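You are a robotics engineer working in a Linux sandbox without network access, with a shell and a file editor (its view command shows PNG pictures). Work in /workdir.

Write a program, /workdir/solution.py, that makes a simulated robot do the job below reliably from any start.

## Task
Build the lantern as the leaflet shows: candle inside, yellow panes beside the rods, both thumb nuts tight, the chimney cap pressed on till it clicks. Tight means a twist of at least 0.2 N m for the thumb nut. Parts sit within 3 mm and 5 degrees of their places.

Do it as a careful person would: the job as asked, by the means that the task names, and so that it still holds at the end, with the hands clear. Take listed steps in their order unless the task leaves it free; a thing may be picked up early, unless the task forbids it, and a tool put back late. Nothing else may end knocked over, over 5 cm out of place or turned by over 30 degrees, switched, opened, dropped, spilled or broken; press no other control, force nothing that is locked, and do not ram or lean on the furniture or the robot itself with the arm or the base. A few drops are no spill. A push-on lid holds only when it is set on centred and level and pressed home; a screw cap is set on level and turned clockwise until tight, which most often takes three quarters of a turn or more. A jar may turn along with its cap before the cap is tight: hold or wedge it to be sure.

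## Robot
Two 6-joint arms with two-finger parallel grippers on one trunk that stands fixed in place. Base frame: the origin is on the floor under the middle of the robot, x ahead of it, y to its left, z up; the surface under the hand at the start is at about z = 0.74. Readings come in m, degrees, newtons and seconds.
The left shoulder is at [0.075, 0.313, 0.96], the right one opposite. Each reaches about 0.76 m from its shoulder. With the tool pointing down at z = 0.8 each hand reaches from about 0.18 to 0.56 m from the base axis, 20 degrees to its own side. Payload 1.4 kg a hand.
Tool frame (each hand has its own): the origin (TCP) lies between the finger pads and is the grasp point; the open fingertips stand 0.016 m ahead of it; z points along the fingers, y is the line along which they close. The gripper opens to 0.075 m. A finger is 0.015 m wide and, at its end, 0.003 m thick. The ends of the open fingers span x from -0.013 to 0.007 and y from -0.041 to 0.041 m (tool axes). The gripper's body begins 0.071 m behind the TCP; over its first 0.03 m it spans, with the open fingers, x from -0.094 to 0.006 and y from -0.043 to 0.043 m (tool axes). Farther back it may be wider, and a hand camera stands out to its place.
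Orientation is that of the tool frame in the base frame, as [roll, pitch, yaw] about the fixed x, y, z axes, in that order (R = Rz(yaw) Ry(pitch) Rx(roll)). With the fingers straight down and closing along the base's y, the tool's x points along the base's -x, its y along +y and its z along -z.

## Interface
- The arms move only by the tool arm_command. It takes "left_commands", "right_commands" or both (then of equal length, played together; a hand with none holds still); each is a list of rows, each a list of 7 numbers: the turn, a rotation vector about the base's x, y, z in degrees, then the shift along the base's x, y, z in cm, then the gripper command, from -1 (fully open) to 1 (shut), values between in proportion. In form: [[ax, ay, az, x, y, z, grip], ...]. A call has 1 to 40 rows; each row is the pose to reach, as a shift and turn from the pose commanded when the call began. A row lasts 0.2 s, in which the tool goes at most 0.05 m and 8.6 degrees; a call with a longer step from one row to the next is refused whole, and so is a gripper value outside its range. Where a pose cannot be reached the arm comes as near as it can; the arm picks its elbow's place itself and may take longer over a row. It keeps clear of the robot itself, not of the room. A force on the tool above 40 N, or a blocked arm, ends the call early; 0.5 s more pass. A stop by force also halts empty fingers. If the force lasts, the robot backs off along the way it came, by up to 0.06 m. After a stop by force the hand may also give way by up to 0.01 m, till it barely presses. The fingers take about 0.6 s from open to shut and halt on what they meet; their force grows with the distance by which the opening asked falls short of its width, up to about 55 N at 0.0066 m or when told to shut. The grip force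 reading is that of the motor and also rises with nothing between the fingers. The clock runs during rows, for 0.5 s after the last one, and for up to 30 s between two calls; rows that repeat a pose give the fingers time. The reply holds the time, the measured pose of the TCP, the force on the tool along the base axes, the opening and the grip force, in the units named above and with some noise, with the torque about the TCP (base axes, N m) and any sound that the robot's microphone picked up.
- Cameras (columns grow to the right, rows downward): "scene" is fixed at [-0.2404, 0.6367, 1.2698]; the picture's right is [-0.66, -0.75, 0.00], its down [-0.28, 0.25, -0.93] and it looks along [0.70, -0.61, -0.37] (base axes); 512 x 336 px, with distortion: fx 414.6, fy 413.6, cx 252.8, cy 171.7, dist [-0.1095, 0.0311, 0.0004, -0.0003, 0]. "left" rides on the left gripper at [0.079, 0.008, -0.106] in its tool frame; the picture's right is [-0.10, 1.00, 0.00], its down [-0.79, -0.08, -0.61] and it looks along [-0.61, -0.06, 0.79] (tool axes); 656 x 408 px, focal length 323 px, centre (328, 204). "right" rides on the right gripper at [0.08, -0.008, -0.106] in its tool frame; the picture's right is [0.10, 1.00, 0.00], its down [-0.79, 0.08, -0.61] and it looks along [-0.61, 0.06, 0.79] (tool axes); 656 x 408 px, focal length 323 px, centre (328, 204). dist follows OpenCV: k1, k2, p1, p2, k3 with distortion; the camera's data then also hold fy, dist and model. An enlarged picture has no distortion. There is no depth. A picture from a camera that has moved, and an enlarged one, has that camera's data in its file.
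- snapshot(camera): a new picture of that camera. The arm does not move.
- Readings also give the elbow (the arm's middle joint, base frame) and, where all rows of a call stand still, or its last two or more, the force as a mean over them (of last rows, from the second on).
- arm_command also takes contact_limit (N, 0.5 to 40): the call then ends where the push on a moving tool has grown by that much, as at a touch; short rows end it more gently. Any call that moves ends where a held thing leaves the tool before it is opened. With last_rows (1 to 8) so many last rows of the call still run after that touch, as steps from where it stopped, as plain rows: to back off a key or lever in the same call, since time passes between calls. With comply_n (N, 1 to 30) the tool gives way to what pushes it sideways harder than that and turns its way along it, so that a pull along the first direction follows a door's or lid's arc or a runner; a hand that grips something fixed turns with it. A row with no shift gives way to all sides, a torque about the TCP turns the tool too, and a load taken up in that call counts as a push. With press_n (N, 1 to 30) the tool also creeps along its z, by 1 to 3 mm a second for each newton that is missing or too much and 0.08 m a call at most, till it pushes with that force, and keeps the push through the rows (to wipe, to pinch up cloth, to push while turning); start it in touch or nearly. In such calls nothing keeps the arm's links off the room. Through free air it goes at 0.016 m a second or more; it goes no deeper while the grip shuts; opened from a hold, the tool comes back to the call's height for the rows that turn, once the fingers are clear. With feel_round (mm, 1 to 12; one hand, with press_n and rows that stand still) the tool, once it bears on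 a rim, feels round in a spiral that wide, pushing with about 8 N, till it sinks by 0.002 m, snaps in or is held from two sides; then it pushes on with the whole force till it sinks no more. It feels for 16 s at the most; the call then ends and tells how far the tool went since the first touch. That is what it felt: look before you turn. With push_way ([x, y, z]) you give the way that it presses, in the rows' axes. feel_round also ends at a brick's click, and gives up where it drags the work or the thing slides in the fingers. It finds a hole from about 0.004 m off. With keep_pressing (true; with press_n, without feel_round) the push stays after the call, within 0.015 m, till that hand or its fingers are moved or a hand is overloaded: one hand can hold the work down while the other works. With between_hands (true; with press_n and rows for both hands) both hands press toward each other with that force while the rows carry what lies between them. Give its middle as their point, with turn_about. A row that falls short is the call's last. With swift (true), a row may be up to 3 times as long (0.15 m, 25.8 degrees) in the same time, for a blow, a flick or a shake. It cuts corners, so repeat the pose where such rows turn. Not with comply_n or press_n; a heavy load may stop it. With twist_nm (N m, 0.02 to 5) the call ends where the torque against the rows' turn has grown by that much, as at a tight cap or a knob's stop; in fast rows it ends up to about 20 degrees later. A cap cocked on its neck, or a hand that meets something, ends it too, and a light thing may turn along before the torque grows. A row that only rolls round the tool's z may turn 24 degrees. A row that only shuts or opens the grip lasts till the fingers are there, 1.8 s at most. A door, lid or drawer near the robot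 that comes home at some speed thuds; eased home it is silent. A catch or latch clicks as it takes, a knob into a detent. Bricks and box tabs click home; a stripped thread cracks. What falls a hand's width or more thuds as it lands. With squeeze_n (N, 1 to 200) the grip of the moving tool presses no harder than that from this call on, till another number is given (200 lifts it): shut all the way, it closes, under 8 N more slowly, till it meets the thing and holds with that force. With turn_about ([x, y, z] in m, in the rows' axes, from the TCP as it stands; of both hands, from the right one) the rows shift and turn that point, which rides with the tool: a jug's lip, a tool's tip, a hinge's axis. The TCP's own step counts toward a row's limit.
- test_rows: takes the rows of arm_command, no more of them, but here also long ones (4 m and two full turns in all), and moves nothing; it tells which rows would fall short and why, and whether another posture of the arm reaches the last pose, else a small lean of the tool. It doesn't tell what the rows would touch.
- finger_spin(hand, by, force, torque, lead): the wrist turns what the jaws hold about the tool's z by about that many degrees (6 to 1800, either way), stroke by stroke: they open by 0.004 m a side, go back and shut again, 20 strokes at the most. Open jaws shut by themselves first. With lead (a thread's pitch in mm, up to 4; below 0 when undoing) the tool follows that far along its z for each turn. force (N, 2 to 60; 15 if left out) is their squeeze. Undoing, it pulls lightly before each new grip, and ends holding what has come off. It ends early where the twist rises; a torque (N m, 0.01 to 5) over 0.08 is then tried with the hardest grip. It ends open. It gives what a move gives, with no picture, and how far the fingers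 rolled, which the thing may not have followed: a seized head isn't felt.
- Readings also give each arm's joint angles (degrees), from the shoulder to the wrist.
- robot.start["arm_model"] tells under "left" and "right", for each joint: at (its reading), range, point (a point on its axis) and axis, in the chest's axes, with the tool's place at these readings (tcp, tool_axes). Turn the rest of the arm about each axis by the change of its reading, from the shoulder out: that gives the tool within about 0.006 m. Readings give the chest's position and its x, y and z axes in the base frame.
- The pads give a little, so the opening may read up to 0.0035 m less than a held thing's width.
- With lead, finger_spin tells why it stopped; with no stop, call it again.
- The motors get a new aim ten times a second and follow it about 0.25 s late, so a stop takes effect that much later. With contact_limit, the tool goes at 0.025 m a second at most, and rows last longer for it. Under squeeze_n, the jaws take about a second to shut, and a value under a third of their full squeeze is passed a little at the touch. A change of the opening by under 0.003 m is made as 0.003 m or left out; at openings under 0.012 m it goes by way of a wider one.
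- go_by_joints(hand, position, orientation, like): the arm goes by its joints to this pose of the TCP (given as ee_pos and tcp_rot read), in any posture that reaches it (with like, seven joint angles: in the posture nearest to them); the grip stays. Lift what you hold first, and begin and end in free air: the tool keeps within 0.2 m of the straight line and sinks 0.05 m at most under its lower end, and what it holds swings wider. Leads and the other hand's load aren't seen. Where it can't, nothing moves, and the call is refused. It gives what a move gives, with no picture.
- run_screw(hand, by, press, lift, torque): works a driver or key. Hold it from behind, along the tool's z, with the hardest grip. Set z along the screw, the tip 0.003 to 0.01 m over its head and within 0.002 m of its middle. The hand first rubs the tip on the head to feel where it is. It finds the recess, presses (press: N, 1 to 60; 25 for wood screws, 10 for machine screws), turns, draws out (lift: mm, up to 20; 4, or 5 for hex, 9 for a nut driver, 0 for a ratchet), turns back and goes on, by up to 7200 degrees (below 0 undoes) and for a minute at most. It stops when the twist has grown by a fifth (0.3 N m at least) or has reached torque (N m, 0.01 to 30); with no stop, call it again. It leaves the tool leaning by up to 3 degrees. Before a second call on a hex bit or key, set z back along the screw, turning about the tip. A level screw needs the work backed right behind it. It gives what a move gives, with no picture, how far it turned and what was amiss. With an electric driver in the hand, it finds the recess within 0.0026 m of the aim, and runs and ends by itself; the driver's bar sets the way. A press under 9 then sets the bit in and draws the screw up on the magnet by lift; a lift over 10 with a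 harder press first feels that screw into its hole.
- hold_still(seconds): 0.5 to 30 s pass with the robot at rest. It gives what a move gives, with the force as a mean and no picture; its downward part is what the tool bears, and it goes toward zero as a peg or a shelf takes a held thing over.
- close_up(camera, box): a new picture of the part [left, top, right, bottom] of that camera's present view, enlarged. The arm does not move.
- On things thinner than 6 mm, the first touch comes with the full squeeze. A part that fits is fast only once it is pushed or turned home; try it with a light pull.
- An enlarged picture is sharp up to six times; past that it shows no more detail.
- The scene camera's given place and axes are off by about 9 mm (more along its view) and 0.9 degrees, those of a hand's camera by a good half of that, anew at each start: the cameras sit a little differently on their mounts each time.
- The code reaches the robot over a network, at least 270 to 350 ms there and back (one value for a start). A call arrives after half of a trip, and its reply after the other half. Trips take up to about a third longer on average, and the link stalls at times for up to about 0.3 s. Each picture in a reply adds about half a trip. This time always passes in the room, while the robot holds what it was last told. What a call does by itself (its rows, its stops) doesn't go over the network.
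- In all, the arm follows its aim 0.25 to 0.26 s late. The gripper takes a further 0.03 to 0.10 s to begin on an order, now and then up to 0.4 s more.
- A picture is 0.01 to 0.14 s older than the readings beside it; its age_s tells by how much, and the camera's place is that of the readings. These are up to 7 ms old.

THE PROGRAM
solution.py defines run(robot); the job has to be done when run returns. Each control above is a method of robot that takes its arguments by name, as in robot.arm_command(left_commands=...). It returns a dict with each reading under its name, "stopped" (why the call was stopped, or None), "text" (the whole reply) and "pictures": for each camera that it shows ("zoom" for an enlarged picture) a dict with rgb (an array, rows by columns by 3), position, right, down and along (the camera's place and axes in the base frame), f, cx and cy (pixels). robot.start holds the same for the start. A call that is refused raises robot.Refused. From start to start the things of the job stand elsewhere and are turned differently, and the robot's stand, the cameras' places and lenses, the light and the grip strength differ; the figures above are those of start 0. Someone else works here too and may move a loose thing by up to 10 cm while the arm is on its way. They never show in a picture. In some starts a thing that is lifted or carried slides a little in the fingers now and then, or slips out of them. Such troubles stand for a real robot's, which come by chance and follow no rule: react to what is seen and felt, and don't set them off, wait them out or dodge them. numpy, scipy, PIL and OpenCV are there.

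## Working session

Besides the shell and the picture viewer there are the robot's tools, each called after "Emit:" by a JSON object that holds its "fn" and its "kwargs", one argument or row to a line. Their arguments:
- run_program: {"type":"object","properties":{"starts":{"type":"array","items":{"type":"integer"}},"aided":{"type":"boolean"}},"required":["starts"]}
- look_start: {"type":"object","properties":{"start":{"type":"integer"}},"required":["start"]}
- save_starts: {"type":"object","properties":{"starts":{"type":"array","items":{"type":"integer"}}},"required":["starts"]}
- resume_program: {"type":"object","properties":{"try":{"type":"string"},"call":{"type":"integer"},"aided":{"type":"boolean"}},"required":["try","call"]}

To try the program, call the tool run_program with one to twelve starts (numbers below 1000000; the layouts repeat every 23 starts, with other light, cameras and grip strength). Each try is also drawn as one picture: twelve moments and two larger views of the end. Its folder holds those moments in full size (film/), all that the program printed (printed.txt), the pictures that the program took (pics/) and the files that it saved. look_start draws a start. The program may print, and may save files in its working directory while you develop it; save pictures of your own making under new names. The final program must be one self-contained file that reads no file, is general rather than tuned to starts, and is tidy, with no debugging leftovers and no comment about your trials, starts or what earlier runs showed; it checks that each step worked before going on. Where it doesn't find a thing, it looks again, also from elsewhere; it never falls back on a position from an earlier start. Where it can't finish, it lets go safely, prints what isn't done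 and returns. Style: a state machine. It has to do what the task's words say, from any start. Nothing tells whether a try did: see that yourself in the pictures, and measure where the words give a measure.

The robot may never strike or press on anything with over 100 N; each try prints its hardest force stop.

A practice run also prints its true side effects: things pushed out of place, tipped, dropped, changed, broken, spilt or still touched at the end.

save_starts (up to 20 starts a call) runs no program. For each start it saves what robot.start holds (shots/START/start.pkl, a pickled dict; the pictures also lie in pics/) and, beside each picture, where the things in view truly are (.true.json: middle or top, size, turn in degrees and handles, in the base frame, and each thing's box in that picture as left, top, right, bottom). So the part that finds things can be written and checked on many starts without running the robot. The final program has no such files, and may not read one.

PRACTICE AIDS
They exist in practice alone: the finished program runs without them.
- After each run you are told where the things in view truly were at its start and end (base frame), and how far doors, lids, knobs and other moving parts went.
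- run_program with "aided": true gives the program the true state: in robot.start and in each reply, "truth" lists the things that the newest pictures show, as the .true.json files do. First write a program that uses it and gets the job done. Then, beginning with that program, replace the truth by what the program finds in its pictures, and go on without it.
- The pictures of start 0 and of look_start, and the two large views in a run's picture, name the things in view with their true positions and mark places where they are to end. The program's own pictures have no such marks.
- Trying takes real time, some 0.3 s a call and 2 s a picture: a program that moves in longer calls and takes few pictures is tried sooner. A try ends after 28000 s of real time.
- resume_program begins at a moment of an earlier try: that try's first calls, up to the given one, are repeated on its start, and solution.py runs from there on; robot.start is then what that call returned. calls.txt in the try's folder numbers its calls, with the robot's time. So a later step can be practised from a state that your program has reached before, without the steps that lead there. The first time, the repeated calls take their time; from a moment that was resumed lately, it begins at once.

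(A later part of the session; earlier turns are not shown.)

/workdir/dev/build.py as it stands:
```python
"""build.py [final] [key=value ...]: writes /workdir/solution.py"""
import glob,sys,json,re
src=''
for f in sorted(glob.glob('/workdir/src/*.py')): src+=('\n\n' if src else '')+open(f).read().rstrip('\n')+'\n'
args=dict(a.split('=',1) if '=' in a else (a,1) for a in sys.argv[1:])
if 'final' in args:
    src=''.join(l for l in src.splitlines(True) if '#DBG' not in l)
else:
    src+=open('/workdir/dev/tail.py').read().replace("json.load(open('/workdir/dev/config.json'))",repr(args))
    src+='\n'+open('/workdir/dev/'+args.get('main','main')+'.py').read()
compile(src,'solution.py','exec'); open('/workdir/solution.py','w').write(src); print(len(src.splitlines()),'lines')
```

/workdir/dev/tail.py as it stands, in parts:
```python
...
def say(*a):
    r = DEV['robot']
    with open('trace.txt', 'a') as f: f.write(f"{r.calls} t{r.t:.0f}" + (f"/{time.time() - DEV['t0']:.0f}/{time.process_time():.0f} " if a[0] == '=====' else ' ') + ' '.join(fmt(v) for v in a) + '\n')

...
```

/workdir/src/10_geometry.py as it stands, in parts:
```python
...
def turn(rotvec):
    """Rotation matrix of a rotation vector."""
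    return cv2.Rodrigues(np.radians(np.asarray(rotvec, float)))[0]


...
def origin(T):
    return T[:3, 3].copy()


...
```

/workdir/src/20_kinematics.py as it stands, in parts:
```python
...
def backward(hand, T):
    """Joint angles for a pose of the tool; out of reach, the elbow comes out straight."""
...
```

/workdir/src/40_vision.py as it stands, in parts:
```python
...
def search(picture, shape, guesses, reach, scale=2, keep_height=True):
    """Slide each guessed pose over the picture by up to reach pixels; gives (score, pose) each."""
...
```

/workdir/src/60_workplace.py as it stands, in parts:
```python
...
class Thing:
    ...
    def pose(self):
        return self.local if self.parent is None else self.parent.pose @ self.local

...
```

```bash
cd /workdir && for s in 350 339; do grep -a -E "slide|TROUBLE|shut|at grasp|=====" runs/067_start$s/trace.txt | cut -c1-230 | tail -42; done; python3 - <<'E'
import re
for s,rng in ((350,range(76,93)),(339,range(64,82))):
    for l in open(f'/workdir/runs/067_start{s}/replies.txt',errors='ignore'):
        m=re.match(r'#(\d+) ',l)
        if m and int(m[1]) in rng:
            g=lambda k:(re.search(k+r': (\[.*?\]|\S+)',l) or [0,''])[1]
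            print(s,m[1],'L',g('left_ee_pos'),g('left_force'),g('left_moment'),g('left_joint angles'),'R',g('right_force'))
E
```

```text
70 t164/134/14 ===== find 
70 t164/134/14 ===== choose 
70 t164/134/14 ===== draw_base 
75 t189 at grasp [ 0.8  -0.12  0.61 -0.04 -0.38  0.02]
77 t191 shut 0.0125 [ 0.09  0.53  0.91 -0.09 -0.28 -0.07]
78 t196 at grasp [-2.54 -0.62 -2.15 -0.07 -0.44  0.2 ]
80 t198 shut 0.0125 [-2.93  0.9  -2.23 -0.15 -0.33  0.18]
81 t201 slide [[468.1 177.8 740. ] yaw -75.4 lean 0.0] 7.145 [-3.39 -5.21  4.07  1.28 -1.03  0.89] [-6.12 -1.19  6.22 -0.21 -2.14  1.05] [0.0127, 0.0127]
82 t202 slide [[438.9 174.3 740. ] yaw -75.5 lean 0.0] 7.693 [-1.52 -3.75  3.66  1.21 -0.78  1.7 ] [-4.89 -0.74  6.82  0.18 -1.95  0.96] [0.0127, 0.0127]
83 t204 slide [[412.2 168.6 740. ] yaw -75.7 lean 0.0] 8.124 [-0.52 -2.29  3.93  0.84 -0.23  2.18] [-3.89  0.73  6.76 -0.21 -1.9   1.03] [0.0127, 0.0127]
84 t206 slide [[388.  160.6 740. ] yaw -76.1 lean 0.0] 8.538 [-0.06 -2.08  4.1   0.78 -0.21  1.98] [-2.97  0.97  7.37 -0.27 -1.6   0.82] [0.0127, 0.0127]
85 t208 slide [[366.4 150.2 740. ] yaw -76.5 lean 0.0] 8.615 [3.73 0.04 2.52 0.64 0.89 1.96] [-0.35  2.32  5.99 -0.11 -0.93  0.68] [0.0127, 0.0127]
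86 t210 slide [[347.3 137.6 740. ] yaw -77.0 lean 0.0] 8.638 [5.34 0.22 1.92 0.56 1.59 1.69] [ 0.11  0.97  6.62 -0.18 -0.95  0.47] [0.0127, 0.0127]
87 t212 slide [[330.8 122.7 740. ] yaw -77.6 lean 0.0] 8.634 [ 6.29 -0.47  1.28  0.22  2.09  0.71] [ 0.14  0.45  7.42 -0.21 -1.18  0.14] [0.0127, 0.0127]
93 t223/196/18 ===== find 
93 t223/196/18 ===== choose 
93 t223/196/18 ===== draw_base 
98 t245 at grasp [ 0.33 -0.1   0.12 -0.09  0.18 -0.18]
100 t248 shut 0.0127 [-0.16 -0.    0.28 -0.09  0.19 -0.  ]
101 t253 at grasp [-0.75 -0.63 -2.6   0.25 -0.17  0.  ]
103 t256 shut 0.0125 [ 0.26  0.68 -2.05 -0.14 -0.22  0.19]
104 t258 slide [[317.7 120.9 740. ] yaw -74.8 lean 0.0] 7.162 [ 1.69  7.49 -1.24 -1.47 -0.16 -0.94] [-4.1  -5.86  1.76  0.5  -1.47  0.33] [0.0125, 0.0125]
105 t260 slide [[305.9 109.3 740. ] yaw -75.5 lean 0.0] 7.497 [ 1.36  4.32  0.34 -1.2  -0.55 -1.52] [-1.6  -2.3   2.24  0.12 -1.11  1.09] [0.0127, 0.0127]
106 t262 slide [[296.8  89.9 740. ] yaw -76.6 lean 0.0] 7.607 [ 0.81  1.27  0.72 -0.05 -0.35 -1.48] [ 0.49 -2.29  1.81  0.3  -0.75  1.05] [0.0127, 0.0127]
107 t264 slide [[290.2  62.7 740. ] yaw -78.3 lean 0.0] 7.855 [ 2.2  -4.45  0.48  0.69  0.23 -0.67] [-2.16 -2.37  4.19  0.42 -1.    1.1 ] [0.0125, 0.0127]
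108 t266 TROUBLE draw_base stopped in row 5 (left hand): the force on the tool passed its limit at 40 N (the readings are from after the stop); the commanded pose is now the measured one
108 t266/232/21 ===== recover 
114 t278/243/21 ===== find 
114 t278/243/21 ===== review 
118 t284/248/22 ===== find 
118 t284/248/22 ===== choose 
118 t284/248/22 ===== draw_base 
123 t303 at grasp [-1.    0.55 -0.12 -0.07  0.07  0.05]
125 t306 shut 0.0127 [-0.93  0.25 -0.16 -0.02  0.07 -0.03]
126 t311 at grasp [-1.44 -0.65 -0.63  0.02 -0.29 -0.13]
128 t313 shut 0.0125 [-0.98  0.72 -0.63 -0.22 -0.25 -0.04]
129 t315 slide [[287.1  43.  740. ] yaw -78.5 lean 0.0] 6.45 [-0.21 -2.2  -0.19  0.46 -0.31 -0.32] [ 0.54  1.07  1.02  0.01 -0.   -0.  ] [0.0127, 0.0125]
130 t317 slide [[285.5  21.3 740. ] yaw -80.2 lean 0.0] 6.847 [ 3.88 -0.47 -2.36 -0.45  0.85 -0.45] [-3.04 -1.12  3.26  0.34 -0.61 -0.11] [0.0127, 0.0127]
131 t319 slide [[285. -15. 740.] yaw -83.0 lean 0.0] 6.707 [ 0.76  4.12  0.61 -1.07  0.29  0.54] [ 4.4   1.78  2.46 -0.03  0.33  0.06] [0.0127, 0.0127]
137 t329/289/25 ===== find 
137 t329/289/25 ===== choose 
137 t329/289/26 ===== fetch candle
0 t0/0/0 ===== survey 
23 t46/34/2 ===== find 
46 t92/75/10 ===== choose 
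46 t92/75/10 ===== draw_base 
49 t105 at grasp [-0.06 -0.38 -0.36 -0.01  0.02 -0.17]
51 t108 shut 0.0367 [-0.36 -0.58 -0.82  0.02  0.01  0.03]
57 t124/100/12 ===== find 
57 t124/100/12 ===== choose 
57 t124/100/12 ===== draw_base 
62 t144 at grasp [-0.77  0.89 -0.55 -0.07 -0.09  0.15]
64 t146 shut 0.0125 [-0.72 -0.09 -0.59  0.13 -0.09 -0.02]
65 t151 at grasp [-2.38  0.13 -2.38  0.02 -0.12 -0.13]
67 t154 shut 0.0125 [-2.4  -0.07 -2.23  0.02 -0.22 -0.12]
68 t156 slide [[427.3 146.5 740. ] yaw -77.5 lean 0.0] 6.766 [-0.55  1.93  2.01 -0.   -0.61 -0.52] [-1.8  -3.35  2.59 -0.11 -1.73  0.09] [0.0127, 0.0125]
69 t158 slide [[397.4 141.6 740. ] yaw -77.7 lean 0.0] 7.127 [-0.86  2.34  2.7  -0.16 -1.1  -0.81] [-0.67 -4.66  2.83  0.15 -1.58  0.76] [0.0125, 0.0125]
70 t160 slide [[371.1 133.5 740. ] yaw -77.9 lean 0.0] 7.26 [ 0.12 -0.31  3.5   0.18 -0.88 -0.92] [ 0.85 -2.52  3.28  0.19 -1.14  1.27] [0.0125, 0.0125]
71 t162 slide [[348.2 122.1 740. ] yaw -78.3 lean 0.0] 7.266 [ 0.19 -2.26  3.06  0.71 -0.64 -0.53] [ 1.33 -2.19  2.89  0.33 -0.89  1.04] [0.0125, 0.0125]
72 t164 slide [[328.9 107.4 740. ] yaw -78.8 lean 0.0] 7.481 [ 0.98 -0.79  3.25  0.27 -0.56 -0.41] [ 0.3  -4.79  5.13  0.61 -1.05  0.67] [0.0125, 0.0125]
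73 t166 slide [[313.1  89.4 740. ] yaw -79.4 lean 0.0] 7.465 [ 1.39 -4.98  3.62  1.19  0.09 -0.44] [ 1.31 -3.71  5.71  0.84 -0.7   0.64] [0.0127, 0.0125]
74 t167 slide [[300.8  68.2 740. ] yaw -80.2 lean 0.0] 7.35 [ 2.37 -8.72  2.68  2.11  0.84 -0.5 ] [ 3.08 -4.03  5.73  1.54 -0.57  0.62] [0.0127, 0.0125]
75 t169 slide [[292.   43.7 740. ] yaw -81.0 lean 0.0] 7.264 [  3.11 -12.75   1.97   3.04   0.59  -0.45] [ 4.7  -3.16  5.81  1.23 -0.27  1.24] [0.0127, 0.0127]
76 t171 slide [[286.8  16.  740. ] yaw -81.9 lean 0.0] 7.059 [ 0.5  -8.82  3.43  2.31 -0.24  0.63] [ 8.21 -3.99  4.08  1.54  1.02  1.84] [0.0125, 0.0127]
77 t173 slide [[285. -15. 740.] yaw -83.0 lean 0.0] 6.717 [ -0.71 -10.08   3.69   2.66  -0.48   0.48] [ 9.29 -4.26  4.01  1.44  1.24  1.69] [0.0125, 0.0125]
78 t175 slide [[285. -15. 740.] yaw -83.0 lean 0.0] 6.255 [ 6.66  2.33  1.1  -0.12  1.2   1.28] [ 2.69  6.79  7.66 -1.44 -0.22  0.23] [0.0127, 0.0127]
79 t178 slide [[285. -15. 740.] yaw -83.0 lean 0.0] 5.81 [-1.5  -7.56  4.11  2.07 -0.36  0.47] [10.11 -1.27  1.83  0.03  1.7  -0.65] [0.0125, 0.0125]
80 t180 slide [[285. -15. 740.] yaw -83.0 lean 0.0] 5.652 [4.92 0.64 1.84 0.07 1.1  1.29] [ 4.14  5.73  5.63 -1.52  0.48 -0.85] [0.0125, 0.0125]
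81 t182 slide [[285. -15. 740.] yaw -83.0 lean 0.0] 5.36 [-1.77 -3.23  4.33  0.91 -0.4   1.14] [ 8.82 -1.81  2.14 -0.03  1.69 -0.96] [0.0125, 0.0125]
87 t192/169/14 ===== find 
87 t192/169/14 ===== choose 
87 t192/170/15 ===== fetch candle
350 76 L [0.4897, 0.2508, 0.8185] [-4.5, 1.8, 0.0] [0.09, -0.1, -0.11] [11.1, 32.6, 0.0, 101.5, 27.4, 113.7, 53.1] R [0.2, 0.6, -0.5]
350 77 L [0.4896, 0.2509, 0.8187] [1.0, 0.0, -0.5] [0.15, 0.02, 0.01] [11.1, 32.6, 0.0, 101.5, 27.4, 113.7, 53.1] R [0.4, 0.4, -0.2]
350 78 L [0.4896, 0.2509, 0.8187] [1.0, -0.3, -0.2] [0.07, 0.04, 0.03] [11.1, 32.6, 0.0, 101.5, 27.4, 113.6, 53.1] R [-2.2, -1.9, 0.8]
350 79 L [0.4896, 0.2509, 0.8187] [-0.3, -0.6, 0.0] [0.18, 0.1, 0.09] [11.1, 32.6, 0.0, 101.5, 27.4, 113.6, 53.1] R [4.2, 3.2, 0.8]
350 80 L [0.4896, 0.2509, 0.8187] [0.6, -0.7, 0.0] [0.12, 0.11, 0.04] [11.1, 32.6, 0.0, 101.5, 27.4, 113.6, 53.1] R [-2.4, -1.6, 0.7]
350 81 L [0.4649, 0.25, 0.8168] [7.0, -0.3, 1.5] [0.2, 0.16, 0.06] [12.0, 27.5, 0.0, 110.5, 22.3, 114.0, 52.7] R [7.9, 0.3, 1.1]
350 82 L [0.4333, 0.2464, 0.8161] [7.5, -0.4, 2.2] [0.23, 0.13, -0.03] [13.7, 22.6, 0.0, 118.2, 20.4, 114.3, 53.5] R [7.7, 3.1, 0.6]
350 83 L [0.4051, 0.2413, 0.8153] [6.9, 0.5, 0.0] [0.27, 0.07, -0.09] [15.6, 18.6, 0.0, 124.0, 20.1, 114.6, 55.1] R [6.7, 1.9, 1.5]
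350 84 L [0.3807, 0.2333, 0.8149] [8.1, 1.7, 2.1] [0.29, -0.01, -0.04] [18.2, 15.1, 0.0, 128.9, 20.0, 115.2, 57.8] R [7.3, 3.0, 1.1]
350 85 L [0.3548, 0.2218, 0.8144] [6.9, 3.0, 0.0] [0.23, -0.24, -0.02] [21.5, 12.0, 0.0, 132.6, 21.6, 115.0, 61.3] R [6.2, 2.3, 0.9]
350 86 L [0.3346, 0.2083, 0.8142] [6.3, 3.2, 0.3] [0.24, -0.25, -0.02] [25.3, 9.9, 0.0, 134.9, 23.4, 115.1, 65.3] R [5.9, 4.1, 0.9]
350 87 L [0.318, 0.1923, 0.8144] [5.2, 3.1, 0.9] [0.2, -0.31, 0.09] [29.6, 9.0, 0.0, 135.7, 25.8, 115.4, 70.7] R [5.9, 5.4, 0.4]
350 88 L [0.3201, 0.195, 0.815] [-0.7, -0.5, 0.2] [0.17, -0.28, 0.14] [29.3, 9.0, 0.0, 135.7, 25.6, 116.0, 70.7] R [-1.1, -2.8, 1.0]
350 89 L [0.3199, 0.1943, 0.8157] [-1.0, -0.4, 0.1] [0.0, -0.05, 0.03] [29.3, 9.0, 0.0, 135.4, 26.0, 115.8, 70.5] R [-1.0, -3.1, 1.6]
350 90 L [0.32, 0.1943, 0.8157] [-0.9, 0.4, -0.3] [-0.02, -0.01, -0.04] [29.3, 9.0, 0.0, 135.4, 26.0, 115.8, 70.5] R [-0.5, -1.2, 0.4]
350 91 L [0.2879, 0.1666, 0.8962] [0.0, 0.5, -1.6] [-0.04, -0.02, -0.04] [38.2, -2.5, 0.0, 126.2, 50.8, 116.8, 80.3] R [-1.2, -1.0, 0.9]
350 92 L [0.288, 0.1666, 0.8962] [0.7, 1.0, -1.4] [-0.07, 0.03, -0.04] [38.2, -2.5, 0.0, 126.2, 50.8, 116.8, 80.3] R [2.0, 2.7, -0.8]
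339 64 L [0.4489, 0.2218, 0.8224] [1.5, -0.2, 0.5] [-0.01, 0.02, 0.01] [5.4, 25.9, 0.0, 111.6, 24.1, 64.2, -51.6] R [-0.7, 0.1, 0.5]
339 65 L [0.4489, 0.2218, 0.8224] [1.5, 0.4, 0.3] [-0.01, 0.08, 0.04] [5.4, 25.9, 0.0, 111.6, 24.1, 64.2, -51.6] R [-0.1, -1.2, 1.0]
339 66 L [0.4489, 0.2218, 0.8223] [0.7, -1.0, 1.3] [-0.03, 0.07, -0.01] [5.4, 25.9, 0.0, 111.6, 24.1, 64.2, -51.6] R [3.2, 1.3, 1.9]
339 67 L [0.4489, 0.2218, 0.8223] [1.6, 0.2, 1.1] [-0.01, 0.07, -0.01] [5.4, 25.9, 0.0, 111.6, 24.1, 64.2, -51.6] R [3.7, 1.7, 1.5]
339 68 L [0.4171, 0.2203, 0.8208] [6.7, 1.8, 2.2] [-0.09, 0.08, -0.07] [5.9, 20.1, 0.0, 120.9, 19.8, 63.9, -50.1] R [9.0, 0.1, 1.0]
339 69 L [0.388, 0.2149, 0.8203] [5.2, 3.0, 1.8] [-0.12, 0.09, -0.06] [7.2, 14.9, 0.0, 128.6, 16.4, 64.0, -48.3] R [9.1, 1.4, 1.7]
339 70 L [0.3593, 0.2057, 0.8191] [5.8, 2.5, 0.7] [0.02, -0.1, 0.03] [9.7, 10.2, 0.0, 135.1, 14.1, 64.6, -46.1] R [7.7, 1.9, 1.6]
339 71 L [0.3349, 0.1934, 0.8195] [5.9, 3.2, -0.1] [0.07, -0.14, -0.02] [13.1, 6.2, 0.0, 139.8, 12.6, 65.5, -43.6] R [9.0, 3.2, 1.2]
339 72 L [0.3171, 0.1796, 0.8191] [6.6, 3.7, 0.4] [0.13, -0.15, 0.0] [17.2, 3.2, 0.0, 143.5, 10.2, 67.1, -39.9] R [8.8, 5.0, 0.7]
339 73 L [0.2979, 0.1596, 0.8188] [5.7, 3.2, -0.7] [0.21, -0.17, 0.12] [22.8, 1.5, 0.0, 145.4, 9.4, 68.6, -35.3] R [3.4, 1.8, 3.6]
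339 74 L [0.2822, 0.1377, 0.8194] [3.9, 2.9, -1.2] [0.28, -0.15, 0.08] [28.8, 1.1, 0.0, 145.7, 9.0, 70.2, -30.5] R [5.6, 6.3, 0.1]
339 75 L [0.27, 0.1123, 0.8201] [-2.1, 4.5, -3.2] [0.09, -0.25, 0.04] [34.6, 1.8, 0.0, 145.1, 7.5, 71.2, -25.8] R [4.4, 6.2, -0.3]
339 76 L [0.2704, 0.0833, 0.8207] [-2.9, 2.2, -4.6] [0.02, -0.07, -0.06] [39.9, 4.6, 0.0, 142.5, 5.0, 73.4, -22.4] R [3.0, 6.5, -0.1]
339 77 L [0.2689, 0.0507, 0.8217] [-0.8, 4.2, -10.0] [-0.18, -0.05, -0.19] [44.7, 8.6, 0.0, 137.9, 4.5, 74.6, -18.8] R [2.1, 5.8, -0.8]
339 78 L [0.2777, 0.0625, 0.8198] [-5.0, -2.7, -0.3] [-0.69, 0.07, -0.23] [43.7, 8.4, 0.0, 137.9, 5.5, 77.4, -20.5] R [1.8, -1.2, -0.2]
339 79 L [0.2716, 0.0508, 0.8217] [0.1, 0.8, -3.5] [0.1, -0.02, 0.07] [44.6, 8.8, 0.0, 137.6, 4.5, 75.1, -18.8] R [-4.3, 2.8, -1.1]
339 80 L [0.2768, 0.0601, 0.8201] [-2.5, -3.6, -1.0] [-0.07, -0.07, -0.12] [44.1, 8.6, 0.0, 137.7, 5.4, 77.4, -20.2] R [2.4, -2.0, -3.3]
339 81 L [0.2758, 0.0521, 0.8216] [-0.5, 1.6, -4.5] [0.14, -0.12, 0.04] [44.5, 8.7, 0.0, 137.6, 4.0, 76.2, -19.4] R [-5.2, 2.4, -4.7]
```

```bash
cd /workdir && python3 - <<'E'
import re
for s,rng in ((350,range(100,112)),):
    for l in open(f'/workdir/runs/067_start{s}/replies.txt',errors='ignore'):
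        m=re.match(r'#(\d+) ',l)
        if m and int(m[1]) in rng:
            g=lambda k:(re.search(k+r': (\[.*?\]|\S+)',l) or [0,''])[1]
            print(s,m[1],'L',g('left_ee_pos'),g('left_tcp_rot'),g('left_force'),g('left_moment'),g('left_joint angles'),'R',g('right_force'))
E
grep -a "^#108" runs/067_start350/replies.txt; cat src/20_kinematics.py
```

```text
350 100 L [0.3202, 0.1951, 0.8206] [-178.4, 31.0, 92.6] [-0.8, 0.6, 0.3] [0.01, -0.16, 0.03] [12.2, 10.0, 0.0, 133.4, 29.7, 59.7, -73.7] R [-0.6, 0.0, 0.6]
350 101 L [0.3202, 0.1951, 0.8206] [-178.4, 31.0, 92.7] [-0.6, -0.9, 0.5] [-0.02, -0.01, 0.01] [12.2, 10.0, 0.0, 133.4, 29.7, 59.7, -73.7] R [0.4, -0.3, 0.3]
350 102 L [0.3202, 0.1951, 0.8206] [-178.4, 31.0, 92.7] [0.0, 0.1, 0.2] [-0.01, -0.01, 0.01] [12.2, 10.0, 0.0, 133.4, 29.7, 59.7, -73.7] R [-1.7, -1.9, 1.6]
350 103 L [0.3202, 0.1951, 0.8206] [-178.4, 31.0, 92.7] [0.3, 0.9, 0.0] [-0.03, 0.02, 0.02] [12.2, 10.0, 0.0, 133.4, 29.7, 59.7, -73.7] R [-1.6, -2.4, 2.1]
350 104 L [0.3137, 0.1926, 0.8209] [-179.3, 31.2, 93.5] [8.9, 4.6, 3.3] [0.01, 0.31, -0.03] [13.1, 7.7, 0.0, 136.2, 27.0, 60.0, -71.2] R [8.2, 1.9, 2.9]
350 105 L [0.2995, 0.1799, 0.8199] [-178.6, 31.6, 93.5] [7.9, 6.6, 1.7] [-0.01, 0.01, 0.0] [16.3, 5.9, 0.0, 138.8, 25.1, 59.9, -67.9] R [6.8, 2.5, 3.7]
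350 106 L [0.2885, 0.16, 0.8201] [-177.4, 31.4, 92.3] [4.3, 7.1, 1.5] [0.03, -0.09, 0.02] [21.2, 5.7, 0.0, 139.0, 24.3, 60.3, -64.3] R [3.5, 2.9, 3.8]
350 107 L [0.2781, 0.1347, 0.8199] [-177.1, 30.9, 89.7] [-3.1, 7.6, 1.8] [0.24, -0.23, 0.14] [27.5, 6.3, 0.0, 138.4, 22.8, 61.4, -60.4] R [3.0, 5.6, 3.0]
350 108 L [0.2817, 0.112, 0.8193] [-178.1, 30.7, 87.1] [0.2, -1.8, -0.2] [0.13, -0.05, 0.09] [31.6, 8.7, 0.0, 135.7, 21.4, 62.4, -58.3] R [-5.4, -4.7, 0.3]
350 109 L [0.2816, 0.1119, 0.8193] [-178.1, 30.7, 87.1] [0.5, -0.4, -0.1] [-0.02, -0.1, 0.02] [31.6, 8.8, 0.0, 135.7, 21.4, 62.4, -58.3] R [-5.0, -4.1, -0.1]
350 110 L [0.2802, 0.1133, 0.8191] [-177.6, 30.5, 87.6] [0.0, 0.1, -0.4] [-0.04, -0.03, -0.05] [31.6, 8.7, 0.0, 135.7, 21.8, 62.4, -58.1] R [-3.5, -3.8, -0.9]
350 111 L [0.2853, 0.1596, 0.8989] [-177.7, 30.0, 87.7] [-0.5, -1.6, -2.1] [0.03, -0.06, 0.05] [22.3, -3.5, 0.0, 127.1, 47.6, 61.1, -68.4] R [-3.9, -4.1, -0.3]
#108 arm_command {'left_commands': 5, 'right_commands': 5} t: 265.7 | left_ee_pos: [0.2817, 0.112, 0.8193] | left_tcp_rot: [-178.1, 30.7, 87.1] | left_force: [0.2, -1.8, -0.2] | left_moment: [0.13, -0.05, 0.09] | left_opening: 0.0122 | left_gripper_force: 54.4 | left_joint angles: [31.6, 8.7, 0.0, 135.7, 21.4, 62.4, -58.3] | right_ee_pos: [0.314, -0.0227, 0.8256] | right_tcp_rot: [-173.5, 34.8, -88.9] | right_force: [-5.4, -4.7, 0.3] | right_moment: [0.21, -0.34, -0.03] | right_opening: 0.0127 | right_gripper_force: 55.1 | right_joint angles: [42.8, 16.0, 0.0, 127.9, 6.5, 69.6, -40.9] | stops so far: 1, the hardest at 40 N | stopped in row 5 (left hand): the force on the tool passed its limit at 40 N (the readings are from after the stop); the commanded pose is now the measured one
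# ---------------------------------------------------------------- arm kinematics

ROOTS = {"left": vec(0.06, 0.3, 0.96), "right": vec(0.06, -0.3, 0.96)}
SHOULDER_OUT, UPPER_ARM, FOREARM, WRIST_DROP = 0.02, 0.264, vec(0.245, 0, 0.06), 0.0739
WRIST_TO_TCP = vec(0.044, 0, 0.1663)
FINGERS_DOWN = np.diag([-1.0, 1.0, -1.0])
JOINT_LOW, JOINT_HIGH = vec(-84, -25, 30, -87, -87, -117), vec(84, 105, 150, 87, 87, 117)
JOINT_STRIDE = vec(3.5, 3.5, 4, 5, 6, 7)
JOINT_SPRING = np.radians(vec(80, 80, 80, 20, 10, 10))


def tool_axes(yaw, tilt=0.0):
    """Fingers down with the camera behind them, then tipped forward and turned to a heading."""
    return turn(Z * yaw) @ turn(-Y * tilt) @ FINGERS_DOWN


def chain(hand, q):
    """The tool's pose, and a point on and the direction of each joint's axis."""
    plane = turn(Z * q[0])
    shoulder = ROOTS[hand] + plane[:, 0] * SHOULDER_OUT
    elbow = shoulder + toward(q[0], 90 - q[1]) * UPPER_ARM
    wrist = elbow + plane @ turn(Y * (q[1] + q[2] - 90)) @ FOREARM
    pitched = plane @ turn(Y * (q[1] + q[2] + q[3] - 180))
    centre = wrist - pitched[:, 2] * WRIST_DROP
    rolled = pitched @ turn(X * q[4])
    R = rolled @ turn(Z * q[5]) @ FINGERS_DOWN
    points = np.array([ROOTS[hand], shoulder, elbow, wrist, centre, centre])
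    axes = np.array([Z, plane[:, 1], plane[:, 1], plane[:, 1], pitched[:, 0], rolled[:, 2]])
    return pose(centre + R @ WRIST_TO_TCP, R), points, axes


def forward(hand, q):
    return chain(hand, q)[0]


def backward(hand, T):
    """Joint angles for a pose of the tool; out of reach, the elbow comes out straight."""
    centre = T[:3, 3] - T[:3, :3] @ WRIST_TO_TCP - ROOTS[hand]
    bearing = heading(centre)
    M = turn(-Z * bearing) @ T[:3, :3] @ FINGERS_DOWN
    pitch = math.atan2(M[0, 2], M[2, 2])
    out = math.hypot(centre[0], centre[1]) - SHOULDER_OUT + WRIST_DROP * math.sin(pitch)
    up = centre[2] + WRIST_DROP * math.cos(pitch)
    fore = math.hypot(FOREARM[0], FOREARM[2])
    cosine = (out ** 2 + up ** 2 - UPPER_ARM ** 2 - fore ** 2) / (2 * UPPER_ARM * fore)
    bend = math.acos(max(-1, min(1, cosine)))
    lift = math.atan2(out, up) - math.atan2(fore * math.sin(bend), UPPER_ARM + fore * math.cos(bend))
    elbow = bend + math.atan2(FOREARM[2], FOREARM[0])
    rest = (lift, elbow, pitch + math.pi - lift - elbow,
            math.asin(max(-1, min(1, -M[1, 2]))), math.atan2(M[1, 0], M[1, 1]))
    return np.r_[bearing, np.degrees(rest)]


def joint_room(q):
    """How far the joints are from their nearest limit."""
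    return float(np.minimum(q - JOINT_LOW, JOINT_HIGH - q).min())


def limbs(hand, q):
    """Points along the forearm, the wrist and the gripper's body."""
    T, points, _ = chain(hand, q)
    knots = np.vstack([points[2:5], apply(T, (-0.044, 0, -0.08))])
    return np.linspace(knots[:-1], knots[1:], 7).reshape(-1, 3)


def fold_room(hand, q):
    """How far the hand's camera stays from its own upper arm."""
    T, points, _ = chain(hand, q)
    return cdist([apply(T, (0.08, 0, -0.115))], np.linspace(*points[1:3], 14)).min() - 0.07


def joint_torques(hand, q, force, at):
    """What a force, acting at a point given in the tool's frame, puts on the joints."""
    T, points, axes = chain(hand, q)
    return (np.cross(apply(T, at) - points, force) * axes).sum(1)
```

```bash
cd /workdir && cat > dev/rowlog.py <<'E'
_real = robot.r
class _Log:
    def __getattr__(s, n): return getattr(_real, n)
    def arm_command(s, **kw):
        if len(kw.get('left_commands', ())) == 5 and 'right_commands' in kw:
            for hand in ('left', 'right'):
                arm = getattr(job, hand); C = arm.commanded
                say(hand, 'q', arm.q.round(1).tolist(), 'cmd', backward(hand, C).round(1).tolist())
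                for row in kw[hand + '_commands']:
                    T = pose(origin(C) + np.array(row[3:6]) / 100, turn(np.array(row[:3])) @ C[:3, :3])
                    say('   row', np.round(row, 2).tolist(), backward(hand, T).round(1).tolist())
            say('test', _real.test_rows(**kw)['text'][:400].replace('\n', ' | '))
        return _real.arm_command(**kw)
robot.r = _Log()
E
python3 dev/build.py ck=067_start350/ck/93 setbacks=0 until=fetch:candle do=rowlog; grep -n "93 \|^9[0-9] " runs/067_start350/calls.txt | head -12
```

```text
2840 lines
90:90 216.7 s arm_command
91:91 220.0 s arm_command
92:92 223.3 s arm_command
93:93 223.7 s close_up
94:94 234.5 s arm_command
95:95 234.9 s close_up
96:96 239.7 s arm_command
97:97 240.1 s close_up
98:98 245.3 s arm_command
99:99 246.8 s arm_command
```

Emit:
{"fn": "resume_program", "kwargs": {
  "try": "067_start350",
  "call": 93,
  "aided": true
}}

```text
start 350: the program ran to its end; ended at 267 s after 19 calls; force stops 1, the hardest at 40 N; side effects: lamp base is still touched; picture: runs/068_start350/film.png
truly, at the start (base frame, m): lantern base middle [0.505, 0.171, 0.813], turned -76.0 degrees; grooved post middle [0.561, 0.337, 0.812], turned -108.0 degrees; grooved post middle [0.517, 0.352, 0.812], turned -108.0 degrees; grooved post middle [0.473, 0.366, 0.812], turned -108.0 degrees; grooved post middle [0.43, 0.381, 0.812], turned -108.0 degrees; red glass pane middle [0.593, 0.439, 0.802], turned -108.0 degrees; red glass pane middle [0.549, 0.453, 0.802], turned -108.0 degrees; yellow glass pane middle [0.508, 0.467, 0.802], turned -108.0 degrees; yellow glass pane middle [0.465, 0.481, 0.802], turned -108.0 degrees; pillar candle middle [0.397, 0.013, 0.77], turned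 74.0 degrees; lantern roof middle [0.595, -0.11, 0.781], turned -90.0 degrees; thumb nut middle [0.383, -0.076, 0.747], turned -153.0 degrees; thumb nut middle [0.485, -0.137, 0.757], turned 90.0 degrees; chimney cap middle [0.466, -0.255, 0.752], turned 95.0 degrees; square parts board middle [0.56, -0.11, 0.745], turned -90.0 degrees; teal t-shirt middle [0.503, 0.689, 0.772], its own corners (two of the hem, then the upper outer ends) [[0.424, 0.685, 0.741], [0.496, 0.693, 0.741], [0.552, 0.591, 0.741], [0.448, 0.766, 0.741]], the middle of its top edge [0.587, 0.666, 0.745], 20% lying open
truly, at the end (base frame, m): lantern base middle [0.299, 0.039, 0.813], turned -82.0 degrees; grooved post middle [0.561, 0.337, 0.812], turned -108.0 degrees; grooved post middle [0.517, 0.352, 0.812], turned -108.0 degrees; grooved post middle [0.473, 0.366, 0.812], turned -108.0 degrees; grooved post middle [0.43, 0.381, 0.812], turned -108.0 degrees; red glass pane middle [0.593, 0.439, 0.802], turned -108.0 degrees; red glass pane middle [0.549, 0.453, 0.802], turned -108.0 degrees; yellow glass pane middle [0.508, 0.467, 0.802], turned -108.0 degrees; yellow glass pane middle [0.465, 0.481, 0.802], turned -108.0 degrees; pillar candle middle [0.241, -0.226, 0.77], turned 44.0 degrees; lantern roof middle [0.595, -0.11, 0.781], turned -90.0 degrees; thumb nut middle [0.485, -0.137, 0.757], turned 90.0 degrees; chimney cap middle [0.466, -0.255, 0.752], turned 95.0 degrees; square parts board middle [0.56, -0.11, 0.745], turned -90.0 degrees; pane stand middle [0.516, 0.422, 0.757], turned -108.0 degrees; striped cloth middle [0.477, -0.415, 0.761], its own corners [[0.583, -0.401, 0.753], [0.55, -0.493, 0.741], [0.472, -0.466, 0.788], [0.414, -0.319, 0.741]], 25% lying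 open
```

```bash
cd /workdir && tail -34 runs/068_start350/trace.txt | cut -c1-330; ls runs/068_start350/film
```

```text
106 t260    row [-2.16, -2.13, -2.31, -0.11, -2.98, -0.18, 1.0] [47.2, 25.7, 116.3, 20.4, 17.7, 40.6]
106 t260    row [-2.16, -2.13, -2.31, -0.11, -2.98, -0.18, 1.0] [47.2, 25.7, 116.3, 20.4, 17.7, 40.6]
106 t260 test every row is in reach
106 t262 slide [[296.8  89.9 740. ] yaw -76.6 lean 0.0] 7.612 [ 1.48  1.8   0.32 -0.42 -0.52 -1.26] [-0.22 -1.55  2.15  0.28 -0.33  1.06] [0.0127, 0.0127]
107 t262 left q [-20.8, 5.3, 139.4, 23.8, -29.9, -64.7] cmd [-22.9, 5.4, 139.9, 25.7, -37.9, -64.1]
107 t262    row [-1.66, -3.06, -0.19, 1.4, -1.14, 0.48, 1.0] [-23.8, 5.5, 138.9, 22.4, -38.1, -63.1]
107 t262    row [-1.59, -3.28, -1.02, 1.26, -1.86, 0.55, 1.0] [-25.5, 5.6, 138.6, 21.9, -37.7, -62.2]
107 t262    row [-1.52, -3.51, -1.86, 1.12, -2.57, 0.62, 1.0] [-27.1, 5.8, 138.2, 21.4, -37.3, -61.3]
107 t262    row [-1.46, -3.74, -2.68, 0.99, -3.29, 0.68, 1.0] [-28.7, 6.1, 137.7, 20.9, -37.0, -60.4]
107 t262    row [-1.46, -3.74, -2.68, 0.99, -3.29, 0.68, 1.0] [-28.7, 6.1, 137.7, 20.9, -37.0, -60.4]
107 t262 right q [47.4, 24.9, 113.9, 13.7, 19.1, 41.1] cmd [47.2, 25.7, 116.3, 20.4, 17.7, 40.6]
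107 t262    row [-0.74, -1.64, -1.82, 0.68, -1.04, -0.12, 1.0] [46.2, 24.7, 118.0, 19.0, 15.9, 40.4]
107 t262    row [-0.87, -1.74, -1.97, 0.4, -1.77, -0.06, 1.0] [45.8, 23.4, 119.9, 18.6, 15.8, 40.7]
107 t262    row [-0.99, -1.84, -2.11, 0.13, -2.5, 0.01, 1.0] [45.3, 22.1, 121.7, 18.2, 15.8, 41.0]
107 t262    row [-1.12, -1.94, -2.26, -0.14, -3.23, 0.07, 1.0] [44.8, 20.8, 123.4, 17.9, 15.7, 41.4]
107 t262    row [-1.12, -1.94, -2.26, -0.14, -3.23, 0.07, 1.0] [44.8, 20.8, 123.4, 17.9, 15.7, 41.4]
107 t262 test every row is in reach
107 t264 slide [[290.2  62.7 740. ] yaw -78.3 lean 0.0] 7.815 [ 3.14 -0.8   0.07 -0.55  0.78 -0.83] [-0.34 -0.34  3.37  0.63 -0.47  1.44] [0.0127, 0.0127]
108 t264 left q [-27.4, 6.0, 138.7, 21.8, -27.7, -59.9] cmd [-28.7, 6.1, 137.7, 20.9, -37.0, -60.4]
108 t264    row [0.04, -2.43, -0.03, 0.88, -0.97, 0.24, 1.0] [-30.3, 6.4, 136.8, 18.5, -35.3, -59.0]
108 t264    row [-0.16, -2.56, -0.88, 0.87, -1.92, 0.34, 1.0] [-31.9, 7.2, 135.7, 18.1, -35.2, -58.0]
108 t264    row [-0.36, -2.7, -1.71, 0.86, -2.87, 0.44, 1.0] [-33.4, 8.0, 134.6, 17.6, -35.0, -57.2]
108 t264    row [-0.57, -2.84, -2.53, 0.84, -3.82, 0.53, 1.0] [-34.9, 8.9, 133.5, 17.3, -34.9, -56.4]
108 t264    row [-0.57, -2.84, -2.53, 0.84, -3.82, 0.53, 1.0] [-34.9, 8.9, 133.5, 17.3, -34.9, -56.4]
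108 t264 right q [45.7, 20.0, 121.6, 10.5, 18.9, 40.6] cmd [44.8, 20.8, 123.4, 17.9, 15.7, 41.4]
108 t264    row [-0.28, -1.53, -2.09, 0.47, -1.0, -0.13, 1.0] [43.8, 19.6, 125.7, 15.7, 14.2, 40.8]
108 t264    row [-0.47, -1.61, -2.24, 0.28, -1.94, -0.03, 1.0] [42.9, 18.2, 127.5, 15.7, 14.2, 41.6]
108 t264    row [-0.65, -1.69, -2.38, 0.09, -2.87, 0.06, 1.0] [42.0, 16.7, 129.2, 15.7, 14.3, 42.4]
108 t264    row [-0.84, -1.77, -2.52, -0.1, -3.81, 0.16, 1.0] [41.0, 15.2, 130.9, 15.7, 14.4, 43.3]
108 t264    row [-0.84, -1.77, -2.52, -0.1, -3.81, 0.16, 1.0] [41.0, 15.2, 130.9, 15.7, 14.4, 43.3]
108 t264 test every row is in reach
108 t267 TROUBLE draw_base stopped in row 5 (left hand): the force on the tool passed its limit at 40 N (the readings are from after the stop); the commanded pose is now the measured one
108 t267/233/4 ===== recover 
108 t267 END
00_0s.png
01_23s.png
02_34s.png
03_54s.png
04_72s.png
05_95s.png
06_111s.png
07_133s.png
08_176s.png
09_212s.png
10_240s.png
11_267s.png
```

View /workdir/runs/068_start350/film.png

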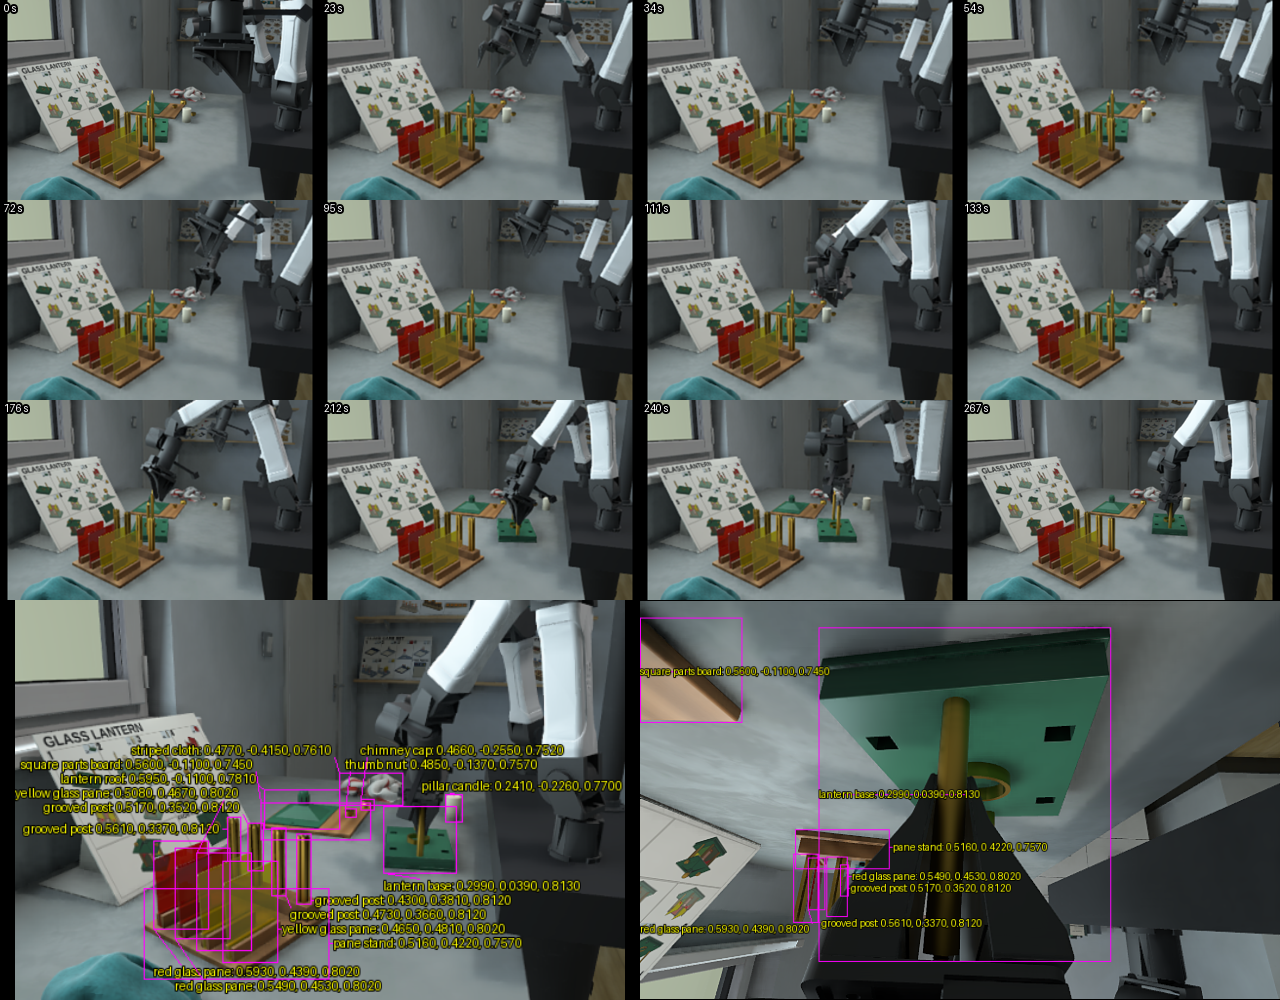

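```bash
cd /workdir && cat > dev/rowlog.py <<'E'
_real = robot.r
class _Log:
    n = 0
    def __getattr__(s, n): return getattr(_real, n)
    def arm_command(s, **kw):
        if len(kw.get('left_commands', ())) == 5 and 'right_commands' in kw:
            s.n += 1
            if s.n == 5:
                L, R = np.array(kw['left_commands']), np.array(kw['right_commands'])
                def part(A, k):
                    A = np.vstack([np.r_[np.zeros(6), 1], A[:4]])
                    at = lambda u: np.array([np.interp(u, range(5), A[:, i]) for i in range(6)])
                    return [[*map(float, at((k + 1) / 4) - at(k / 4)), 1.0]]
                for k in range(16):
                    rep = _real.arm_command(left_commands=part(L, k), right_commands=part(R, k))
                    say('fine', k, *(rep[h + w] for h in ('left', 'right') for w in ('_ee_pos', '_force', '_moment', '_opening')), rep['stopped'])
                    if rep['stopped']: break
                for cam in ('scene', 'left', 'right'): _real.snapshot(camera=cam)
                raise SystemError
        return _real.arm_command(**kw)
robot.r = _Log()
E
python3 dev/build.py ck=067_start350/ck/93 setbacks=0 until=fetch:candle do=rowlog
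```

```text
2840 lines
```

Emit:
{"fn": "resume_program", "kwargs": {
  "try": "067_start350",
  "call": 93,
  "aided": true
}}

```text
start 350: the program ran to its end; ended at 285 s after 34 calls; force stops 0; side effects: lamp base is still touched; picture: runs/069_start350/film.png
truly, at the start (base frame, m): lantern base middle [0.505, 0.171, 0.813], turned -76.0 degrees; grooved post middle [0.561, 0.337, 0.812], turned -108.0 degrees; grooved post middle [0.517, 0.352, 0.812], turned -108.0 degrees; grooved post middle [0.473, 0.366, 0.812], turned -108.0 degrees; grooved post middle [0.43, 0.381, 0.812], turned -108.0 degrees; red glass pane middle [0.593, 0.439, 0.802], turned -108.0 degrees; red glass pane middle [0.549, 0.453, 0.802], turned -108.0 degrees; yellow glass pane middle [0.508, 0.467, 0.802], turned -108.0 degrees; yellow glass pane middle [0.465, 0.481, 0.802], turned -108.0 degrees; pillar candle middle [0.397, 0.013, 0.77], turned 74.0 degrees; lantern roof middle [0.595, -0.11, 0.781], turned -90.0 degrees; thumb nut middle [0.383, -0.076, 0.747], turned -153.0 degrees; thumb nut middle [0.485, -0.137, 0.757], turned 90.0 degrees; chimney cap middle [0.466, -0.255, 0.752], turned 95.0 degrees; square parts board middle [0.56, -0.11, 0.745], turned -90.0 degrees; teal t-shirt middle [0.503, 0.689, 0.772], its own corners (two of the hem, then the upper outer ends) [[0.424, 0.685, 0.741], [0.496, 0.693, 0.741], [0.552, 0.591, 0.741], [0.448, 0.766, 0.741]], the middle of its top edge [0.587, 0.666, 0.745], 20% lying open
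truly, at the end (base frame, m): lantern base middle [0.289, -0.018, 0.813], turned -80.0 degrees; grooved post middle [0.561, 0.337, 0.812], turned -108.0 degrees; grooved post middle [0.517, 0.352, 0.812], turned -108.0 degrees; grooved post middle [0.473, 0.366, 0.812], turned -108.0 degrees; grooved post middle [0.43, 0.381, 0.812], turned -108.0 degrees; red glass pane middle [0.593, 0.439, 0.802], turned -108.0 degrees; red glass pane middle [0.549, 0.453, 0.802], turned -108.0 degrees; yellow glass pane middle [0.508, 0.467, 0.802], turned -108.0 degrees; yellow glass pane middle [0.465, 0.481, 0.802], turned -108.0 degrees; pillar candle middle [0.241, -0.226, 0.77], turned 44.0 degrees; lantern roof middle [0.595, -0.11, 0.781], turned -90.0 degrees; thumb nut middle [0.299, -0.276, 0.747], turned 177.0 degrees; thumb nut middle [0.485, -0.137, 0.757], turned 90.0 degrees; chimney cap middle [0.466, -0.255, 0.752], turned 95.0 degrees; square parts board middle [0.56, -0.11, 0.745], turned -90.0 degrees; striped cloth middle [0.477, -0.415, 0.761], its own corners [[0.583, -0.401, 0.753], [0.55, -0.493, 0.741], [0.472, -0.466, 0.788], [0.414, -0.319, 0.741]], 25% lying open
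```

```bash
cd /workdir && grep -a "fine\|slide" runs/069_start350/trace.txt | cut -c1-260; ls runs/069_start350/pics | tail
```

```text
104 t258 slide [[317.7 120.9 740. ] yaw -74.8 lean 0.0] 7.04 [ 1.11  6.93 -1.12 -1.58 -0.26 -0.96] [-3.47 -4.04  1.32  0.24 -1.46  0.23] [0.0125, 0.0125]
105 t260 slide [[305.9 109.3 740. ] yaw -75.5 lean 0.0] 7.229 [ 0.27  4.06  0.43 -1.02 -0.95 -1.19] [-0.13 -0.55  1.28 -0.32 -0.98  1.16] [0.0127, 0.0127]
106 t262 slide [[296.8  89.9 740. ] yaw -76.6 lean 0.0] 7.31 [ 0.5   1.96  0.31 -0.71 -0.41 -1.26] [ 0.6  -1.13  1.21  0.08 -0.74  0.88] [0.0127, 0.0127]
107 t263 slide [[290.2  62.7 740. ] yaw -78.3 lean 0.0] 7.566 [ 3.23  1.11 -0.45 -0.64  0.77 -0.99] [-1.    0.13  3.59  0.25 -0.76  1.24] [0.0127, 0.0127]
108 t265 slide [[286.3  27.7 740. ] yaw -80.4 lean 0.0] 7.677 [ 3.83  5.17  0.38 -1.37  1.    0.01] [ 3.35  1.41  4.99  0.11 -0.25  0.76] [0.0125, 0.0127]
109 t265 fine 0 [0.2832, 0.096, 0.8199] [-3.6, 9.9, -5.1] [-0.1, -0.15, 0.18] 0.0127 [0.3064, -0.0443, 0.8213] [-1.4, 2.4, 3.4] [0.27, 0.15, 0.36] 0.0127 None
109 t265 fine 1 [0.2827, 0.0936, 0.8197] [-2.0, 6.0, -4.2] [0.11, -0.33, 0.21] 0.0125 [0.3068, -0.0465, 0.821] [0.9, 6.9, 5.9] [-0.11, 0.12, 0.03] 0.0127 None
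109 t265 fine 2 [0.2819, 0.0907, 0.82] [-1.3, 6.9, -2.5] [0.09, -0.38, 0.18] 0.0125 [0.3062, -0.0498, 0.8211] [-1.0, 6.4, 4.1] [0.03, -0.04, 0.1] 0.0127 None
109 t265 fine 3 [0.2821, 0.0887, 0.8198] [-4.5, 9.0, -1.3] [0.02, -0.39, 0.1] 0.0125 [0.306, -0.0519, 0.821] [-1.1, 5.9, 3.4] [0.0, 0.09, 0.06] 0.0127 None
109 t265 fine 4 [0.2818, 0.0859, 0.8198] [-0.8, 6.5, -1.9] [0.16, -0.04, -0.09] 0.0125 [0.3057, -0.0547, 0.8211] [-0.3, 5.8, 3.0] [0.19, 0.02, -0.01] 0.0127 None
109 t265 fine 5 [0.2802, 0.0826, 0.8199] [-1.0, 6.2, -2.8] [0.1, -0.14, 0.04] 0.0125 [0.3053, -0.0581, 0.821] [0.3, 6.3, 3.6] [0.06, 0.34, 0.13] 0.0127 None
109 t265 fine 6 [0.2798, 0.0789, 0.8197] [2.6, 6.0, 0.6] [0.2, 0.02, 0.06] 0.0125 [0.3052, -0.0618, 0.8208] [0.6, 5.7, 3.0] [0.32, 0.21, 0.17] 0.0125 None
109 t265 fine 7 [0.2785, 0.0759, 0.8198] [-7.7, 8.5, -1.6] [0.06, -0.32, 0.04] 0.0125 [0.3051, -0.0643, 0.8208] [0.4, 7.7, 2.3] [0.18, 0.04, 0.1] 0.0127 None
109 t265 fine 8 [0.2773, 0.0728, 0.82] [-0.7, 5.8, -3.6] [0.19, 0.02, 0.05] 0.0125 [0.3047, -0.0679, 0.8209] [1.1, 9.1, 0.9] [-0.04, 0.06, 0.03] 0.0125 None
109 t265 fine 9 [0.2775, 0.0698, 0.8198] [-2.5, 6.3, -1.9] [0.16, -0.17, 0.02] 0.0125 [0.3043, -0.0707, 0.8208] [0.4, 5.8, 1.9] [0.3, 0.2, 0.11] 0.0127 None
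109 t265 fine 10 [0.2764, 0.0664, 0.8199] [-2.4, 7.4, -3.4] [0.01, 0.06, -0.05] 0.0122 [0.3039, -0.0738, 0.8208] [-0.1, 6.0, 2.2] [0.36, 0.14, 0.12] 0.0125 None
109 t265 fine 11 [0.276, 0.0632, 0.8202] [-1.2, 7.6, -4.6] [-0.19, -0.21, -0.13] 0.0122 [0.3041, -0.0771, 0.8205] [-0.2, 6.8, 2.2] [0.28, -0.01, 0.08] 0.0127 None
109 t265 fine 12 [0.2739, 0.0597, 0.8204] [-2.2, 5.4, -4.1] [0.03, -0.27, 0.07] 0.0122 [0.3037, -0.0808, 0.8206] [1.9, 8.9, 0.2] [0.07, 0.05, 0.0] 0.0127 None
109 t265 fine 13 [0.2735, 0.0558, 0.8203] [-1.7, 3.8, -4.4] [0.08, -0.09, 0.14] 0.0122 [0.3035, -0.0845, 0.8204] [-0.8, 5.3, 2.0] [0.26, -0.08, 0.05] 0.0127 None
109 t265 fine 14 [0.2729, 0.0531, 0.8205] [-2.5, 5.2, -5.5] [0.11, -0.18, 0.1] 0.0122 [0.3033, -0.0871, 0.8204] [-1.2, 5.7, 2.7] [0.19, -0.04, 0.05] 0.0127 None
109 t265 fine 15 [0.2725, 0.0496, 0.8208] [-5.9, 9.3, -5.6] [-0.17, -0.14, 0.18] 0.012 [0.3029, -0.0904, 0.8203] [-0.5, 4.7, 2.4] [0.21, 0.05, 0.01] 0.0125 None
    return self.slide(thing, part, plans)
  File "solution.py", line 1986, in slide
123_zoom.json
123_zoom.png
126_zoom.json
126_zoom.png
157_scene.json
157_scene.png
158_left.json
158_left.png
159_right.json
159_right.png
```

```bash
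cd /workdir && python3 dev/build.py final && cmp solution.py old/final_B.py && echo identical
```

```text
2657 lines
identical
```

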